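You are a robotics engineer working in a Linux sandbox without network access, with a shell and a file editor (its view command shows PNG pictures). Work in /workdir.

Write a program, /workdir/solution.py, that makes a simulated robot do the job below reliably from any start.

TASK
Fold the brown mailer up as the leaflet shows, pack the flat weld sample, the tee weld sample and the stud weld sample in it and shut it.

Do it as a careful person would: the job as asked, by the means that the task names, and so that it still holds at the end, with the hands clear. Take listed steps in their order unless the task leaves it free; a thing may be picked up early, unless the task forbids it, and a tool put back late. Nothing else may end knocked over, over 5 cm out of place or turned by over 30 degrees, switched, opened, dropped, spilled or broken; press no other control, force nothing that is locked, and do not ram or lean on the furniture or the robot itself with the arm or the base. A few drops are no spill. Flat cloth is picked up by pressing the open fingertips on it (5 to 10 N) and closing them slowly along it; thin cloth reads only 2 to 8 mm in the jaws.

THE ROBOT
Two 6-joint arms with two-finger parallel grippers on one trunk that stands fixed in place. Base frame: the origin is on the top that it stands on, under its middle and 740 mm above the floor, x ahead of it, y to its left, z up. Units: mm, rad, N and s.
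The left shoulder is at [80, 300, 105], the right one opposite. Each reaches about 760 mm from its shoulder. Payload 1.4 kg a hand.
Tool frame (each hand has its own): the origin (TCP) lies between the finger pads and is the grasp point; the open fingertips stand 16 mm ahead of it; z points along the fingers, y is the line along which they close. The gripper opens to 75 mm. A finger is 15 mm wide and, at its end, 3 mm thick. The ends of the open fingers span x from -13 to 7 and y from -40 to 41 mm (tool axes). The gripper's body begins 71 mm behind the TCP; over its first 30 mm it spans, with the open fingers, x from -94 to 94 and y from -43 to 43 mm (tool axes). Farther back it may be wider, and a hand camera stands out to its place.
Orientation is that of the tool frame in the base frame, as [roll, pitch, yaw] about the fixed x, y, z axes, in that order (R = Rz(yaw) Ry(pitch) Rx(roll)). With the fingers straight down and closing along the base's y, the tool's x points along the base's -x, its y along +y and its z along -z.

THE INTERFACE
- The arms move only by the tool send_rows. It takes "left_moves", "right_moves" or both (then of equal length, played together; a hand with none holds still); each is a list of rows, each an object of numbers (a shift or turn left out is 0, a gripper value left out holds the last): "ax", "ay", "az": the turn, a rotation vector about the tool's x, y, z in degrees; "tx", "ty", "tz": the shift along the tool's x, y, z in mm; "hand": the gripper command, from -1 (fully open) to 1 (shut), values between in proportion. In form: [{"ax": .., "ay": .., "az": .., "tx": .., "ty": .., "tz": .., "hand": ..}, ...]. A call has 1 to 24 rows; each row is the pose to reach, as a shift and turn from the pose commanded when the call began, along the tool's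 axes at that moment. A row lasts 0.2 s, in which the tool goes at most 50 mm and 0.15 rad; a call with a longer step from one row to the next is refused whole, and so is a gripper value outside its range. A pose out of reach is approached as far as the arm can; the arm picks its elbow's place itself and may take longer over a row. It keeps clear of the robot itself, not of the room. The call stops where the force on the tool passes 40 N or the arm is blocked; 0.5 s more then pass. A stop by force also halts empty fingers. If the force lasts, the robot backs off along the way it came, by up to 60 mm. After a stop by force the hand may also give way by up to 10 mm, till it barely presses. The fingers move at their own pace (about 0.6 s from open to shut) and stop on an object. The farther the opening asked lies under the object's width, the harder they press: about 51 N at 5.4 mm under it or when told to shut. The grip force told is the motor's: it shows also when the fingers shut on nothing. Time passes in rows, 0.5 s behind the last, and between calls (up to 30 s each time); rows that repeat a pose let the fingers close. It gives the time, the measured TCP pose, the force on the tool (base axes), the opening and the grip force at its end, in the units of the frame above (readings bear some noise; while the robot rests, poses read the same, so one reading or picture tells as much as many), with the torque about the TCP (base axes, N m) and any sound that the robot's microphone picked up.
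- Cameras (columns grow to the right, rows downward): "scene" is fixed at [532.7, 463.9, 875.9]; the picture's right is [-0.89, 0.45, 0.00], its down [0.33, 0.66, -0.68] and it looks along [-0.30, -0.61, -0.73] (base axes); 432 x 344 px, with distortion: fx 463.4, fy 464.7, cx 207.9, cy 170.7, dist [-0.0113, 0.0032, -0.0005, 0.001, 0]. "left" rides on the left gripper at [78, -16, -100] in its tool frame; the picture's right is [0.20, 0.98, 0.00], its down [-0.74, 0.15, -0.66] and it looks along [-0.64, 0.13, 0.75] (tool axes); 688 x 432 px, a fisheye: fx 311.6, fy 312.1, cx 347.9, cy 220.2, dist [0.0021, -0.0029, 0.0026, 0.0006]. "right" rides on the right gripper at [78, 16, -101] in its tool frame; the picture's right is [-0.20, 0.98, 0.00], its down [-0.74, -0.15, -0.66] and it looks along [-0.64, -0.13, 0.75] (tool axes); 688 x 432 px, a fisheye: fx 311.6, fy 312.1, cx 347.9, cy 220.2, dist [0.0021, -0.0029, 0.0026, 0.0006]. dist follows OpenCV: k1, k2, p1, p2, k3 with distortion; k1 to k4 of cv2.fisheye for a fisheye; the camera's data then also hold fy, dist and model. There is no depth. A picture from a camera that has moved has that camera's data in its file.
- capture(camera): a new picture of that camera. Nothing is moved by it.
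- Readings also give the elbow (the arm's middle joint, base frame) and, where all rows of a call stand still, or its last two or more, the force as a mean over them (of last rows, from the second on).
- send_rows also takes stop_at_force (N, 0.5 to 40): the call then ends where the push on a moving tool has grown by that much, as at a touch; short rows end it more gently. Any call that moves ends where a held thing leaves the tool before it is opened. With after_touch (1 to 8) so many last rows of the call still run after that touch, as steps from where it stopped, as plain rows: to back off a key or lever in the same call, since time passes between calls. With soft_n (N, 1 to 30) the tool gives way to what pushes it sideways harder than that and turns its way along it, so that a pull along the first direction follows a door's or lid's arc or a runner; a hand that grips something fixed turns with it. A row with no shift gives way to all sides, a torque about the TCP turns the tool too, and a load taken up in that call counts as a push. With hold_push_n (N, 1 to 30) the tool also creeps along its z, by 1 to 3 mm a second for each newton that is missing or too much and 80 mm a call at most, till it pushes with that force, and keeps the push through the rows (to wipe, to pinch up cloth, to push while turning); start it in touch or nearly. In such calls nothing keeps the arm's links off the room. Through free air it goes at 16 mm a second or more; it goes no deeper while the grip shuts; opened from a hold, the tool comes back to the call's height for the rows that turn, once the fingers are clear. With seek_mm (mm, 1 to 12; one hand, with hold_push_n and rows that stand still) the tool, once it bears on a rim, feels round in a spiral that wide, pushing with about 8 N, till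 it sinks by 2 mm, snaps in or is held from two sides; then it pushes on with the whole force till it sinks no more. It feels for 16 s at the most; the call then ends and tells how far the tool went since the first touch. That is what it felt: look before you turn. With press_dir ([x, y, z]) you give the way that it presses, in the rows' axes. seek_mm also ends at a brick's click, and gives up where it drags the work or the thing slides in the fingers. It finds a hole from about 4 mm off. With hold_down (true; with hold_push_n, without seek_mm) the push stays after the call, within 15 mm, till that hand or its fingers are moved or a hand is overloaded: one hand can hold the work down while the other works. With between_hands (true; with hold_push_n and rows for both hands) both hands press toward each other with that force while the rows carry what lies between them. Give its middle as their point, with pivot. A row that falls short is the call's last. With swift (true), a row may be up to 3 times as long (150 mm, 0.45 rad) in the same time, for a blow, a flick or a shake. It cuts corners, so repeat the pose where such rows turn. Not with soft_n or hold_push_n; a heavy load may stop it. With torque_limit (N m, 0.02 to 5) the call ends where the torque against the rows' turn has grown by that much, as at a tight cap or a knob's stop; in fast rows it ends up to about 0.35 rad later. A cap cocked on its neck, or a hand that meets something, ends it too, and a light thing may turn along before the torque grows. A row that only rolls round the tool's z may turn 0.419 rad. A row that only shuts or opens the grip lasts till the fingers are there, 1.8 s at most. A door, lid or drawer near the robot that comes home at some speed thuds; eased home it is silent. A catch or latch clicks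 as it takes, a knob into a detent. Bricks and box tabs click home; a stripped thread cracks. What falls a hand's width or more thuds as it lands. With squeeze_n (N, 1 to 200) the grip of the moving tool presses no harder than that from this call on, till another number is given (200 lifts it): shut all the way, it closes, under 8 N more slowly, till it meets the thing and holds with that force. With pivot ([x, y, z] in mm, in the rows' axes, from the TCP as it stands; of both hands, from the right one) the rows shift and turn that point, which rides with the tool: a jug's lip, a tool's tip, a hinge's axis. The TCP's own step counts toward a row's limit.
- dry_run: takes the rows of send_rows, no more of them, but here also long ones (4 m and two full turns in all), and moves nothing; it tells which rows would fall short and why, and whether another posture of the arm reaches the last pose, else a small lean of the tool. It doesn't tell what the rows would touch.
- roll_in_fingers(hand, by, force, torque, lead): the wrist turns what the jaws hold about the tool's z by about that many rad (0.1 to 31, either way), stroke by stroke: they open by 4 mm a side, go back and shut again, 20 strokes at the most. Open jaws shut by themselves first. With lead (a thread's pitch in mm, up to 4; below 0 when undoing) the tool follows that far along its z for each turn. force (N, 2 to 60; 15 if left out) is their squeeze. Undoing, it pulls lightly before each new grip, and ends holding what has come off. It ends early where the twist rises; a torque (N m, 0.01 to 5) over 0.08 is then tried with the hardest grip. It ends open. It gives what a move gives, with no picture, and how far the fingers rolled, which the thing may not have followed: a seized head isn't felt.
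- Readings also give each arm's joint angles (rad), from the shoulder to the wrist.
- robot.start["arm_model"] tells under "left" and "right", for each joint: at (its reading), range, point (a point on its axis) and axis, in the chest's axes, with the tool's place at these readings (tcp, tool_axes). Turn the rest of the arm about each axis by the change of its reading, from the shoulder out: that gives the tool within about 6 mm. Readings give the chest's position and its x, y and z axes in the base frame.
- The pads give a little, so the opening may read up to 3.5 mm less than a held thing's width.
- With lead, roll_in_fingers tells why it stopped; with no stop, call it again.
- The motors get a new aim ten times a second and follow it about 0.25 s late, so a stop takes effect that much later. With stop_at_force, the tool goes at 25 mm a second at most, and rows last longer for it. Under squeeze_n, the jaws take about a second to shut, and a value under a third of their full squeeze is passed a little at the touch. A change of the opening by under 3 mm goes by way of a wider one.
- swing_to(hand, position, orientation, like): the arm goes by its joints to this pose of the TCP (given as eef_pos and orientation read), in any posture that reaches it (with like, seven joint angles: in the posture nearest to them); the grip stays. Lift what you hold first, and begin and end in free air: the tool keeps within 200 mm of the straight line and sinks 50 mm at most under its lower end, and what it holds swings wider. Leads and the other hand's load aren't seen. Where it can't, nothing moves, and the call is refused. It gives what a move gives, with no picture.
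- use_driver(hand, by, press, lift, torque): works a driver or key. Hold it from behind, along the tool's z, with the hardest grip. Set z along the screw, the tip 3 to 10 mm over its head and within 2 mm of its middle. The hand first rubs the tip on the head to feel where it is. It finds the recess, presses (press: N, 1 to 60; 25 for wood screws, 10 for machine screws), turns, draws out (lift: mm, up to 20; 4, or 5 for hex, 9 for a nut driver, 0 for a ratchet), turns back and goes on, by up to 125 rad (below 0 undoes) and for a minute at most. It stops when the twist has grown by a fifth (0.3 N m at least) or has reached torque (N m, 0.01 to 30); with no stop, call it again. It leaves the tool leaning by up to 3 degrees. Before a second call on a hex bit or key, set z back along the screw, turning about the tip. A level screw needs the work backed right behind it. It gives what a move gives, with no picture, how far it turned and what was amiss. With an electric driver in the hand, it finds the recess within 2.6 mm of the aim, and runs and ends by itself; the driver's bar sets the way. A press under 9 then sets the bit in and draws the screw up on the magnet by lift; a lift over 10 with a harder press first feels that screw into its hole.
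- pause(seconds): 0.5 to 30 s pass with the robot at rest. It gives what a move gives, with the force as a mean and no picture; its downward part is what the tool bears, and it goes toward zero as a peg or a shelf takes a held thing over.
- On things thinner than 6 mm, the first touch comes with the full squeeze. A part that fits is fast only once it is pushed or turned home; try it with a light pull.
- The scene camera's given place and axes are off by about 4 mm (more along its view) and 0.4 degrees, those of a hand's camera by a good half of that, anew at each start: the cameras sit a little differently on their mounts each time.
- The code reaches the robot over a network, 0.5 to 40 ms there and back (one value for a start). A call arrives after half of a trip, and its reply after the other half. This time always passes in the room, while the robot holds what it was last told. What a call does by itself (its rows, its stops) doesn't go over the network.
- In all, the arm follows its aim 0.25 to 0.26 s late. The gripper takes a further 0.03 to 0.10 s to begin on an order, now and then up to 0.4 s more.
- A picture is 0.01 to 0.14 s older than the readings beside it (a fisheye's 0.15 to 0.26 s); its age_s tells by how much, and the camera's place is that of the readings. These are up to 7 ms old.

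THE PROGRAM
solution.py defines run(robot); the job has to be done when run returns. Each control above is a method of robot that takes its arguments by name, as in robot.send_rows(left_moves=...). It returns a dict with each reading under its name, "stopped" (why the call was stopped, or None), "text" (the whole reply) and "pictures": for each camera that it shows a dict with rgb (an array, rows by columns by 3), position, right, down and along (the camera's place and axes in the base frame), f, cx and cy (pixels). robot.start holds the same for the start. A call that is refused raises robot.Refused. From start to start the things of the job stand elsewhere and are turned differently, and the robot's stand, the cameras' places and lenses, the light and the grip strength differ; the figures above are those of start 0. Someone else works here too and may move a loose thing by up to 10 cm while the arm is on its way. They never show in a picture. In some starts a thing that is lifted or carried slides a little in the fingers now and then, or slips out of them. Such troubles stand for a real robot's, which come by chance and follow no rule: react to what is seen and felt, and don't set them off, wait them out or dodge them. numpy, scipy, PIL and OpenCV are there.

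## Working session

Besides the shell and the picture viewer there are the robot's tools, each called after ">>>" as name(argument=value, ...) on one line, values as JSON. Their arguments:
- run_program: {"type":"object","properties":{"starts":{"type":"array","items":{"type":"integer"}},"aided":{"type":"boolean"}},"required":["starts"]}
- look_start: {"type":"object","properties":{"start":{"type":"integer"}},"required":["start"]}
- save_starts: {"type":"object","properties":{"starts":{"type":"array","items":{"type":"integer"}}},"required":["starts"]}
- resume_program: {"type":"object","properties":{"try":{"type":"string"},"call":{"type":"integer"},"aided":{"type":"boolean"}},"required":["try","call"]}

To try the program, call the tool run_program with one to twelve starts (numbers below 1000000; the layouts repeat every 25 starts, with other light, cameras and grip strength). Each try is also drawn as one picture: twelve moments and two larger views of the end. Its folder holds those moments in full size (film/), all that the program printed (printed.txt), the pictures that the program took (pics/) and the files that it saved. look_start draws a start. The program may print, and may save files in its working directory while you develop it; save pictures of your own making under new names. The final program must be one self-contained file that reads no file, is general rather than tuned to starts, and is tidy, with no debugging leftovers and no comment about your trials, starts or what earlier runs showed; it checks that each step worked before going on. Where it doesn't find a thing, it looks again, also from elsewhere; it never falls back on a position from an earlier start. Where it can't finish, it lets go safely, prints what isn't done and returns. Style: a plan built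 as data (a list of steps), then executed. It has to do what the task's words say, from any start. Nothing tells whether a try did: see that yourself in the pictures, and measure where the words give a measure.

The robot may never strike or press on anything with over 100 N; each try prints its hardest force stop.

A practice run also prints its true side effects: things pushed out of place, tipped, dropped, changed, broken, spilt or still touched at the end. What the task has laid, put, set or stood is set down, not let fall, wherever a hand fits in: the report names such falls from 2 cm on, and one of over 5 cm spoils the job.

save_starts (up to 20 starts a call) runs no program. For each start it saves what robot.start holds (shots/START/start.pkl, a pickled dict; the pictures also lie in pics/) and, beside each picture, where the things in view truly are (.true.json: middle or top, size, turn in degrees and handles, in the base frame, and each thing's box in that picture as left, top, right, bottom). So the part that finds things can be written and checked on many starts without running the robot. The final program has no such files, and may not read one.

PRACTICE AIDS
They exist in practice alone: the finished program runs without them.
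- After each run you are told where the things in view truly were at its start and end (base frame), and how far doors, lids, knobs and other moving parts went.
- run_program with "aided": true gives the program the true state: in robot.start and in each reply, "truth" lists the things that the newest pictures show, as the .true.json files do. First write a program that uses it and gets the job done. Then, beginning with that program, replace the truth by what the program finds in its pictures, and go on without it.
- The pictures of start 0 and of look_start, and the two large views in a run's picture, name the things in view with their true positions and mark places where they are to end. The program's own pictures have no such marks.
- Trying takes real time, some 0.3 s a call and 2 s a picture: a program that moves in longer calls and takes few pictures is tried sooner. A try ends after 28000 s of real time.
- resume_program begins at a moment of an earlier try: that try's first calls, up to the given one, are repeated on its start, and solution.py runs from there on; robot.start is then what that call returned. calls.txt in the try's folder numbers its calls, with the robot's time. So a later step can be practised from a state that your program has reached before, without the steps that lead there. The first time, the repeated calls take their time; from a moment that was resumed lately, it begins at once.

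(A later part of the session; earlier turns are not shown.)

```bash
cd /workdir; ls; wc -l src/*.py dev/*
```

```text
__pycache__
dev
pics
runs
shots
solution.py
src
start0
   87 src/a_geom.py
   75 src/b_box.py
  136 src/c_arm.py
  165 src/d_rig.py
   66 src/e_view.py
  349 src/f_eyes.py
  168 src/g_job.py
   21 src/h_pack.py
   21 dev/body.py
   33 dev/cam.py
   19 dev/cheat.py
   78 dev/devtail.py
   31 dev/fake
   48 dev/fake2
   59 dev/fit0.py
   23 dev/fit1.py
   22 dev/kfit.py
   36 dev/kin.py
    3 dev/last
   87 dev/lib0.py
    2 dev/log
    3 dev/mk
    3 dev/mk2
   11 dev/mont
   14 dev/off.py
   29 dev/ol.py
   13 dev/truepic.py
 1602 total
```

```bash
cd /workdir; cat src/a_geom.py src/b_box.py src/c_arm.py
```

```text
"""Fold a roll-end mailer, pack three weld samples in it and shut it."""
from types import SimpleNamespace

import cv2
import numpy as np
from scipy.ndimage import maximum_filter1d
from scipy.spatial import ConvexHull
from scipy.spatial.transform import Rotation

UP = np.array([0.0, 0.0, 1.0])
HANDS = ("left", "right")


class Trouble(Exception):
    """A step did not work."""


# ---------------------------------------------------------------- geometry

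def sind(a):
    return np.sin(np.radians(a))


def cosd(a):
    return np.cos(np.radians(a))


def unit(v):
    v = np.asarray(v, float)
    return v / np.linalg.norm(v)


def rotation(vector):
    return cv2.Rodrigues(np.asarray(vector, float))[0]


def turn_of(matrix):
    return Rotation.from_matrix(matrix).as_rotvec()


def rigid(matrix=np.eye(3), point=(0, 0, 0)):
    out = np.eye(4)
    out[:3, :3], out[:3, 3] = matrix, point
    return out


def shift(x=0.0, y=0.0, z=0.0):
    return rigid(point=(x, y, z))


def turn(axis, degrees, about=(0, 0, 0)):
    matrix = rotation(unit(axis) * np.radians(degrees))
    return rigid(matrix, about - matrix @ about)


def pose(point, z, x):
    """The frame at a point with the given z axis and its x axis as near to x as can be."""
    z = unit(z)
    x = unit(x - z * np.dot(x, z))
    return rigid(np.column_stack([x, np.cross(z, x), z]), point)


def planar(x, y, yaw):
    return shift(x, y) @ turn(UP, yaw)


def inverse(frame):
    return rigid(frame[:3, :3].T, -frame[:3, :3].T @ frame[:3, 3])


def apply(frame, points):
    return np.asarray(points, float) @ frame[:3, :3].T + frame[:3, 3]


def between(a, b, part):
    matrix = a[:3, :3] @ rotation(turn_of(a[:3, :3].T @ b[:3, :3]) * part)
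    return rigid(matrix, a[:3, 3] + (b[:3, 3] - a[:3, 3]) * part)


def apart(a, b):
    """Distance in mm and angle in degrees between two frames."""
    return np.linalg.norm(a[:3, 3] - b[:3, 3]), np.degrees(np.linalg.norm(turn_of(a[:3, :3].T @ b[:3, :3])))


def wrap(degrees, period=360):
    return (degrees + period / 2) % period - period / 2


# ---------------------------------------------------------------- the mailer
# Mailer frame: origin under the middle of the floor panel, y toward the lid, z up.

CARD = 3.0


def mirrored(half):
    return half + [(-x, y) for x, y in reversed(half)]


def make_panels():
    """name: (parent, point on the crease, outward direction, outline), all in the flat blank."""
    ear = [(85, 110.4), (108, 109.2), (133, 95), (133, 59), (129, 54.4), (85, 54.4)]
    panels = {
        "floor": (None, (0, 0), (1, 0), mirrored([(88.2, -51.6), (88.2, 51.5)])),
        "front": ("floor", (0, -51.6), (0, -1), mirrored(
            [(3.5, -104), (8, -107.6), (9.5, -112.8), (86, -112.8), (86, -51.6)])),
        "back": ("floor", (0, 51.5), (0, 1), mirrored([(86, 51.5), (86, 112.4)])),
        "lid": ("back", (0, 112.4), (0, 1), mirrored([(78.5, 112.4), (78.5, 212)])),
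        "tuck": ("lid", (0, 212), (0, 1), mirrored(
            [(73.3, 212), (73.3, 248), (70.6, 258), (63.3, 265.3), (53.3, 268)])),
    }
    for side, sign in (("+", 1), ("-", -1)):
        for name, parent, x, y, outline in (
                ("wing", "lid", 77.1, 171, [(77.1, 115), (92, 119), (104, 127), (118, 141), (129.6, 157),
                                            (129.4, 186), (82, 205), (77.1, 205)]),
                ("back ear", "back", 85, 82, ear),
                ("front ear", "front", 85, -82, [(x, -y) for x, y in ear]),
                ("outer", "floor", 88.2, 0, [(88.2, -52.6), (149.3, -52.6), (149.3, 52.6), (88.2, 52.6)]),
                ("top", "outer" + side, 149.3, 0, [(149.3, -50), (156.2, -50), (156.2, 50), (149.3, 50)]),
                ("inner", "top" + side, 156.2, 0, [(156.2, -49.5), (215.5, -46.5), (215.5, -9), (218.5, -8),
                                                   (218.5, 8), (215.5, 9), (215.5, 46.5), (156.2, 49.5)])):
            panels[name + side] = (parent, (sign * x, y), (sign, 0), [(sign * a, b) for a, b in outline])
    return panels


PANELS = make_panels()
HINGES = [name for name in PANELS if name != "floor"]
# Crease frames: x away from the crease along the flat panel, y along the crease, z out of the inner face.
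CREASE = {name: pose((*point, CARD / 2), UP, np.array([*out, 0.0])) for name, (_, point, out, _) in PANELS.items()}


def fold(degrees):
    """A fold about a crease, in that crease's frame."""
    return turn((0, -1, 0), degrees)


class Mailer:
    """Where the mailer lies and how far each crease is folded."""

    def __init__(self, place=(0, 0, 0), angles=None):
        self.place = np.array(place, float)
        self.angles = dict.fromkeys(HINGES, 0.0) | (angles or {})

    def but(self, angles):
        return Mailer(self.place, self.angles | angles)

    def frame(self):
        return planar(*self.place)

    def panel(self, name):
        """Takes points of the flat blank to where this panel now has them."""
        if name == "floor":
            return self.frame()
        return self.flap(name) @ inverse(CREASE[name])

    def crease(self, name):
        """The crease's frame, fixed to the parent panel."""
        return self.panel(PANELS[name][0]) @ CREASE[name]

    def flap(self, name):
        """The crease's frame, fixed to the panel itself."""
        return self.crease(name) @ fold(self.angles[name])


# ---------------------------------------------------------------- the arms
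# All hand poses are those of the point between the fingertips, with the tool's axes.

JOINTS = [0, 1, 3, 4, 5, 6]
FINGERTIP = shift(1.5, 0, 16)
HALF_TURN = turn(UP, 180)
STIFFNESS = np.array([300, 450, 450, 11, 12, 11.0])  # N m / rad, of the joints' servos
FLEX = np.array([0, 0.6, -2.3, 12.2, 3.9, 0]) / 1000  # rad / N m, unseen by the motors
POLE = np.array([(0, 0, 20, 50), (0, 0, 60, 40)] + [(0, 0, z, 20) for z in range(100, 600, 30)], float)


def hand_spheres(width, side):
    """The hand as spheres (x, y, z, radius) in the tool frame."""
    spheres = [(-80, 0, -102, 15), (10, 4 * side, -118, 8), (35, 8 * side, -113, 8), (58, 12 * side, -108, 8),
               (81, 16 * side, -103, 16)]
    spheres += [(-44, 0, z, 31) for z in (-110, -140, -172)] + [(x, 0, -76, 18) for x in (-5, -42, -78)]
    for sign in (-1, 1):
        spheres += [(x, sign * max(32, width / 2 + 20), -74, 17) for x in (-5, -42, -78)]
        spheres += [(x, sign * (width / 2 + r - 2), z, r) for x, z, r in (
            (4, 13, 3), (-2, 13, 3), (3, 5, 4), (-7, 5, 4), (2, -7, 6), (-15, -7, 6), (0, -24, 9), (-26, -24, 9),
            (-3, -45, 13), (-28, -45, 13), (-50, -50, 11))]
    return np.array(spheres, float)


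def clearance(a, b):
    return (np.linalg.norm(a[:, None, :3] - b[None, :, :3], axis=2) - a[:, None, 3] - b[None, :, 3]).min()


class Arm:
    """One arm's kinematics, with the joint offsets that the pictures have shown."""

    def __init__(self, start, name):
        model, chest = start["arm_model"][name], np.array(start["chest position"])
        self.name, self.side = name, 1 if name == "right" else -1
        self.home = np.array(model["at"])[JOINTS]
        self.range = np.array(model["range"])[JOINTS]
        self.points = np.array(model["point"])[JOINTS] + chest
        self.axes = np.array([unit(axis) for axis in np.array(model["axis"])[JOINTS]])
        u, _, v = np.linalg.svd(np.array(model["tool_axes"]).T)
        self.tool = rigid(u @ v, np.array(model["tcp"]) + chest)
        self.offsets = np.zeros(6)
        self.trim = np.zeros(6)
        self.joints = self.home
        self.read(start)
        self.commanded, self.goal = self.tcp, self.tip()

    def read(self, reply):
        name = self.name
        self.tcp = rigid(Rotation.from_euler("xyz", reply[name + "_orientation"]).as_matrix(),
                         reply[name + "_eef_pos"])
        self.joints = self.solve(self.tcp, np.array(reply[name + "_joint angles"])[JOINTS])[0]
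        self.width = reply[name + "_width"]
        self.force = np.array(reply[name + "_contact_force"])

    def chain(self, q):
        """The tool frame, and each joint's point and axis."""
        matrix, offset, points, axes = np.eye(3), np.zeros(3), [], []
        for point, axis, angle in zip(self.points, self.axes, q - self.home):
            points.append(matrix @ point + offset)
            axes.append(matrix @ axis)
            matrix = matrix @ rotation(axis * angle)
            offset = points[-1] - matrix @ point
        return rigid(matrix, offset) @ self.tool, np.array(points), np.array(axes)

    def solve(self, tcp, q):
        """Joint angles near q for a tool frame, and what is left of the error."""
        for _ in range(80):
            now, points, axes = self.chain(q)
            error = np.r_[tcp[:3, 3] - now[:3, 3], 200 * turn_of(tcp[:3, :3] @ now[:3, :3].T)]
            if np.abs(error).max() < 0.03:
                break
            jacobian = np.vstack([np.cross(axes, now[:3, 3] - points).T, 200 * axes.T])
            step = jacobian.T @ np.linalg.solve(jacobian @ jacobian.T + 25 * np.eye(6), error)
            q = np.clip(q + step * min(1, 0.4 / np.abs(step).max()), self.range[:, 0] - 0.4, self.range[:, 1] + 0.4)
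        return q, np.linalg.norm(error)

    def within(self, q):
        return np.clip(q, self.range[:, 0] + 0.012, self.range[:, 1] - 0.012)

    def sag(self, q):
        """How far the links' weight bends the joints beyond their readings."""
        tcp, points, axes = self.chain(q)
        masses = ((1.3, points[1:3].mean(0), 2), (1.0, points[2:4].mean(0), 3), (0.45, points[3:5].mean(0), 4),
                  (0.4, points[5], 5), (0.8, apply(tcp, (-35, 0, -80)), 6))
        torque = np.zeros(6)
        for mass, middle, n in masses:
            torque[:n] -= 9.81e-3 * mass * np.cross(axes[:n], middle - points[:n])[:, 2]
        return FLEX * torque

    def tip(self, q=None):
        """Where the fingertips truly are at these readings."""
        q = self.joints if q is None else q
        return self.chain(q + self.offsets + self.sag(q))[0] @ FINGERTIP

    def readings_for(self, tip, near=None):
        """The readings at which the fingertips are at a pose, and the room left to the joints' ends."""
        tcp = tip @ inverse(FINGERTIP)
        if near is None:
            near = self.home.copy()
            away = tcp[:3, 3] - 200 * tcp[:3, 2] - self.points[0]
            near[0] = np.arctan2(away[1], away[0])
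        q, error = self.solve(tcp, near)
        q = q - self.offsets - self.sag(q)
        return q, min(q - self.range[:, 0]).clip(max=min(self.range[:, 1] - q)) if error < 1 else -error

    def nearest(self, tip, near):
        """Readings that put the fingertips at a point, the hand leaning where the wrist is at its end."""
        for _ in range(4):
            near, room = self.readings_for(tip, near)
            excess = (self.within(near) - near)[3:]
            if np.abs(excess).max() < 0.003:
                break
            axis = excess @ self.chain(near)[2][3:]
            tip = turn(axis, np.degrees(np.linalg.norm(axis)), tip[:3, 3]) @ tip
        return self.within(near), room

    def lean_for(self, q, point, force):
        """How far the command has to lead the joints for the hand to push with a force at a point."""
        _, points, axes = self.chain(q)
        return np.cross(axes, point - points) @ force / 1000 / STIFFNESS

    def spheres(self, q=None, width=None):
        """The whole arm as spheres."""
        tcp, points, axes = self.chain((self.joints if q is None else q) + self.offsets)
        hand = hand_spheres(self.width if width is None else width, self.side)
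        motor = axes[4] * np.sign((points[4] - points[5]) @ axes[4])
        wrist = points[4] - motor * ((points[4] - points[5]) @ motor)
        links = [(*(wrist + 55 * motor), 34), (*(wrist + 82 * motor), 34), (*points[3], 46),
                 (*((points[3] + wrist + 50 * motor) / 2), 36), (*points[2], 48)]
        for part in (0.2, 0.4, 0.6, 0.8):
            links += [(*(points[2] + (points[3] - points[2]) * part), 38),
                      (*(points[1] + (points[2] - points[1]) * part), 36)]
        links += [(*points[1], 48), (*points[0][:2], 40, 45)]
        return np.vstack([np.c_[apply(tcp, hand[:, :3]), hand[:, 3]], links])
```

```bash
cd /workdir; cat src/d_rig.py src/e_view.py
```

```text
# ---------------------------------------------------------------- moving

ROW_MM, ROW_DEGREES = 42, 7.5
GIVE = 0.12  # mm / N, of the links and pads
NO_PUSH = np.zeros(3)


def other(hand):
    return HANDS[hand == "left"]


class Rig:
    """Moves the fingertips to poses in the base frame."""

    def __init__(self, robot):
        self.robot = robot
        self.arms = {hand: Arm(robot.start, hand) for hand in HANDS}
        self.push = dict.fromkeys(HANDS, NO_PUSH)
        self.sounds = []

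    def take(self, reply):
        for arm in self.arms.values():
            arm.read(reply)
        self.sounds += [str(value) for key, value in reply.items() if "sound" in key or "heard" in key]
        return reply

    def send(self, hand, frames, widths=None, **options):
        """Plays tool frames, one a row, with one opening or one for each. Gives why that ended early, or None."""
        arm = self.arms[hand]
        rows = []
        for before, frame, width in zip([arm.commanded] + frames, frames, np.broadcast_to(widths, len(frames))):
            mm, degrees = apart(before, frame)
            n = int(max(mm / 48, degrees / 8.3)) + 1
            rows += [(between(before, frame, (i + 1) / n), width) for i in range(n)]
        for first in range(0, len(rows), 24):
            moves = []
            for frame, width in rows[first:first + 24]:
                step = inverse(arm.commanded) @ frame
                values = np.r_[step[:3, 3], np.degrees(turn_of(step[:3, :3]))]
                moves.append(dict(zip(("tx", "ty", "tz", "ax", "ay", "az"), values.tolist())))
                if width is not None:
                    moves[-1]["hand"] = float(1 - np.clip(width, 0, 75) / 37.5)
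            reply = self.take(self.robot.send_rows(**{hand + "_moves": moves}, **options))
            arm.commanded = frame
            stop = reply["stopped"] or next((str(value) for key, value in reply.items() if "reach" in key), None)
            if stop:
                arm.commanded, arm.goal, arm.trim, self.push[hand] = arm.tcp, arm.tip(), np.zeros(6), NO_PUSH
                return stop
        return None

    def command(self, hand, tip, push, near):
        """The joint command for the fingertips to be at a pose and push with a force."""
        arm = self.arms[hand]
        q, room = arm.nearest(shift(*(GIVE * push)) @ tip, near)
        if room < -0.1:
            raise Trouble("a pose is out of the %s arm's reach" % hand)
        return arm.within(q + arm.trim + arm.lean_for(q, tip[:3, 3], push))

    def move(self, hand, tips, widths=None, push=NO_PUSH, mm=30, degrees=6, rest=0, **options):
        """Goes in straight lines through poses; the push is reached at the first of them."""
        arm = self.arms[hand]
        rows, q, push = [], arm.joints, np.asarray(push, float)
        for tip, width in zip(tips, np.broadcast_to(widths, len(tips))):
            distance, angle = apart(arm.goal, tip)
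            n = int(max(distance / mm, angle / degrees, np.linalg.norm(push - self.push[hand]) / 7)) + 1
            for part in np.arange(1, n + 1) / n:
                q = self.command(hand, between(arm.goal, tip, part), self.push[hand] * (1 - part) + push * part, q)
                rows.append((arm.chain(q)[0], width))
            arm.goal, self.push[hand] = tip, push
        return self.send(hand, *map(list, zip(*rows, *rows[-1:] * rest)), **options)

    def grip(self, hand, width, squeeze=200):
        """Works the jaws where the hand stands. Gives the opening."""
        arm = self.arms[hand]
        self.send(hand, [arm.commanded] * 2, width, squeeze_n=squeeze)
        return arm.width

    def settle(self, hand, mm=2):
        """Leads the command until the soft joints have the fingertips at their goal."""
        arm = self.arms[hand]
        for _ in range(3):
            error = arm.nearest(arm.goal, arm.joints)[0] - arm.joints
            if max(apart(arm.tip(), arm.tip(arm.joints + error))) < mm:
                break
            arm.trim = np.clip(arm.trim + 0.75 * error, -0.08, 0.08)
            self.move(hand, [arm.goal], push=self.push[hand], rest=1)

    def rise(self, hand, height, width=None):
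        """Straight up till the fingertips have that height."""
        arm = self.arms[hand]
        arm.trim = np.zeros(6)
        if arm.goal[2, 3] < height - 8:
            self.move(hand, [shift(z=height - arm.goal[2, 3]) @ arm.goal], width)

    def route(self, hand, first, last, over, bulge):
        """Joint angles on a way between two postures that keeps its height and bulges away from the trunk."""
        arm = self.arms[hand]
        tips = [arm.tip(first + (last - first) * part) for part in np.linspace(0, 1, 11)]
        steps = np.array([apart(a, b) for a, b in zip(tips, tips[1:])]).max(0) * 10
        n = int(max((steps[0] + 2 * bulge) / ROW_MM, steps[1] / ROW_DEGREES)) + 1
        floor, way = min(over, tips[0][2, 3], tips[-1][2, 3]), []
        for part in np.arange(1, n + 1) / n:
            q = first + (last - first) * part
            lack = max(0, floor - arm.tip(q)[2, 3])
            if lack or bulge:
                q = arm.nearest(shift(bulge * sind(180 * part), 0, lack) @ arm.tip(q), q)[0]
            way.append(q)
        return way

    def travel(self, hand, tip, width=None, over=110, push=NO_PUSH):
        """Goes by the joints to a pose, with the fingertips kept above a height on the way."""
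        arm = self.arms[hand]
        self.rise(hand, over)
        arm.trim, self.push[hand] = np.zeros(6), NO_PUSH
        above = shift(z=max(0, over - tip[2, 3])) @ tip
        first = arm.solve(arm.commanded, arm.joints)[0]
        last = arm.nearest(above, arm.readings_for(tip)[0])[0]
        others = np.vstack([POLE, self.arms[other(hand)].spheres()])
        way = max((self.route(hand, first, last, over, bulge) for bulge in (0, 50, 110)),
                  key=lambda way: min(25, *(clearance(arm.spheres(q, 75), others) for q in way)))
        arm.goal = arm.tip(last)
        stop = self.send(hand, [arm.chain(q)[0] for q in way], width, squeeze_n=200)
        if stop:
            raise Trouble("the %s hand was stopped on its way: %s" % (hand, stop))
        if apart(arm.goal, tip)[0] > 1 or push.any():
            self.move(hand, [tip], push=push)

    def postures(self, hand, tips):
        """The readings for poses taken in turn, each with the room left to the joints' ends."""
        q = None
        for tip in tips:
            q, room = self.arms[hand].readings_for(tip, q)
            yield q, room

    def make_way(self, hand, tips):
        """Swings the other arm aside, as far as these poses need it."""
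        arm, idle = self.arms[hand], self.arms[other(hand)]
        needed = [q for q, _ in self.postures(hand, tips)]
        needed += [arm.joints + (needed[0] - arm.joints) * part for part in (0.33, 0.67)]
        taken = np.vstack([arm.spheres(q, 75) for q in needed])
        if clearance(idle.spheres(), taken) > 70:
            return
        for degrees in range(5, 90, 16):
            out = apply(turn(UP, -degrees * idle.side), (1, 0, 0))
            aside = pose(idle.points[0] * (1, 1, 0) + 270 * out + 140 * UP, 0.2 * out - UP, -out)
            if clearance(idle.spheres(idle.readings_for(aside)[0]), taken) > 80:
                break
        self.travel(idle.name, aside, over=130)

    def wait(self, seconds):
        self.take(self.robot.pause(seconds=seconds))

    def room(self, hand, tips, obstacles=POLE, width=20):
        """How well an arm can take these poses: the least margin of its joints (rad / 100) and to obstacles (mm)."""
        return min(min(100 * room + 4, clearance(self.arms[hand].spheres(q, width), obstacles))
                   for q, room in self.postures(hand, tips))

    def choose(self, ways, hands=HANDS, obstacles=POLE, width=20):
        """From ways, which map keys to poses: the best hand, key and way round of the hand."""
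        options = [(hand, key, flip) for key in ways for hand in hands for flip in (np.eye(4), HALF_TURN)]
        rooms = [self.room(hand, [tip @ flip for tip in ways[key]], obstacles, width) for hand, key, flip in options]
        if max(rooms) < -8:
            raise Trouble("neither arm has room for this step")
        return options[np.argmax(rooms)]

# ---------------------------------------------------------------- pictures

class View:
    """A picture and its lens. Points are given in the camera's axes: right, down, along."""

    def __init__(self, picture):
        self.rgb = picture["rgb"].astype(np.float32)
        self.focus = np.array([picture["f"], picture["fy"]])
        self.middle = np.array([picture["cx"], picture["cy"]])
        self.bend, self.fisheye = picture["dist"], picture["model"] == "fisheye"
        axes = np.array([picture["right"], picture["down"], picture["along"]]).T
        u, _, v = np.linalg.svd(axes)
        self.given = rigid(u @ v, picture["position"])
        self.grey = self.rgb.mean(2)
        self.level = np.log(self.grey + 6)
        self.slopes = {}
        dark = (self.grey < 0.42 * np.percentile(self.grey, 70)).astype(np.uint8)
        dark = cv2.morphologyEx(dark, cv2.MORPH_OPEN, np.ones((9, 9) if self.fisheye else (4, 4), np.uint8))
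        self.usable = 1 - cv2.dilate(dark, np.ones((9, 9), np.uint8)).astype(np.float32)

    def pixels(self, points):
        x, y, z = np.moveaxis(points, -1, 0)
        k = self.bend
        if self.fisheye:
            off = np.hypot(x, y) + 1e-9
            angle = np.arctan2(off, z)
            square = np.minimum(angle ** 2, 2)
            scale = angle * (1 + square * (k[0] + square * (k[1] + square * (k[2] + square * k[3])))) / off
            u, v = x * scale, y * scale
        else:
            x, y = x / np.maximum(z, 1), y / np.maximum(z, 1)
            square = np.minimum(x * x + y * y, 2)
            scale = 1 + square * (k[0] + square * (k[1] + square * k[4]))
            u = x * scale + 2 * k[2] * x * y + k[3] * (square + 2 * x * x)
            v = y * scale + k[2] * (square + 2 * y * y) + 2 * k[3] * x * y
        return np.stack([u, v], -1) * self.focus + self.middle

    @staticmethod
    def sample(image, pixels):
        """An image's values at pixels, zero outside it."""
        flat = pixels.reshape(-1, 2).astype(np.float32)
        grid = np.resize(flat, (len(flat) // 512 + 1, 512, 2))
        values = cv2.remap(image, grid, None, cv2.INTER_LINEAR).reshape(-1, *image.shape[2:])
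        return values[:len(flat)].reshape(*pixels.shape[:-1], *image.shape[2:])

    def slope(self, pixels, normals, blur):
        """The step in log brightness at pixels, across lines with these normals."""
        if blur not in self.slopes:
            smooth = cv2.GaussianBlur(self.level, (0, 0), blur)
            self.slopes[blur] = np.dstack(np.gradient(smooth)[::-1]) * 2.5 * np.hypot(blur, 1)
        return (self.sample(self.slopes[blur], pixels) * normals).sum(-1)

    def fingertip(self, near):
        """The pixel of the fingertip's end near a pixel, or None where it doesn't stand out."""
        left, top = np.round(near - 20).astype(int)
        patch = cv2.resize(cv2.GaussianBlur(self.grey, (0, 0), 0.7)[top:top + 41, left:left + 41], None, fx=4, fy=4)
        finger, behind = np.percentile(patch[110:], 8), np.median(patch[:80])
        _, labels, sizes, _ = cv2.connectedComponentsWithStats((patch < (finger + behind) / 2).astype(np.uint8))
        if behind < 1.5 * finger or len(sizes) < 2:
            return None
        rows, columns = np.nonzero(labels == 1 + sizes[1:, cv2.CC_STAT_AREA].argmax())
        end = rows < rows.min() + 12
        if rows.min() < 8 or np.ptp(columns[end]) > 56:
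            return None
        return (np.array([columns[end].mean(), rows.min()]) - 1.5) / 4 + (left, top)
```

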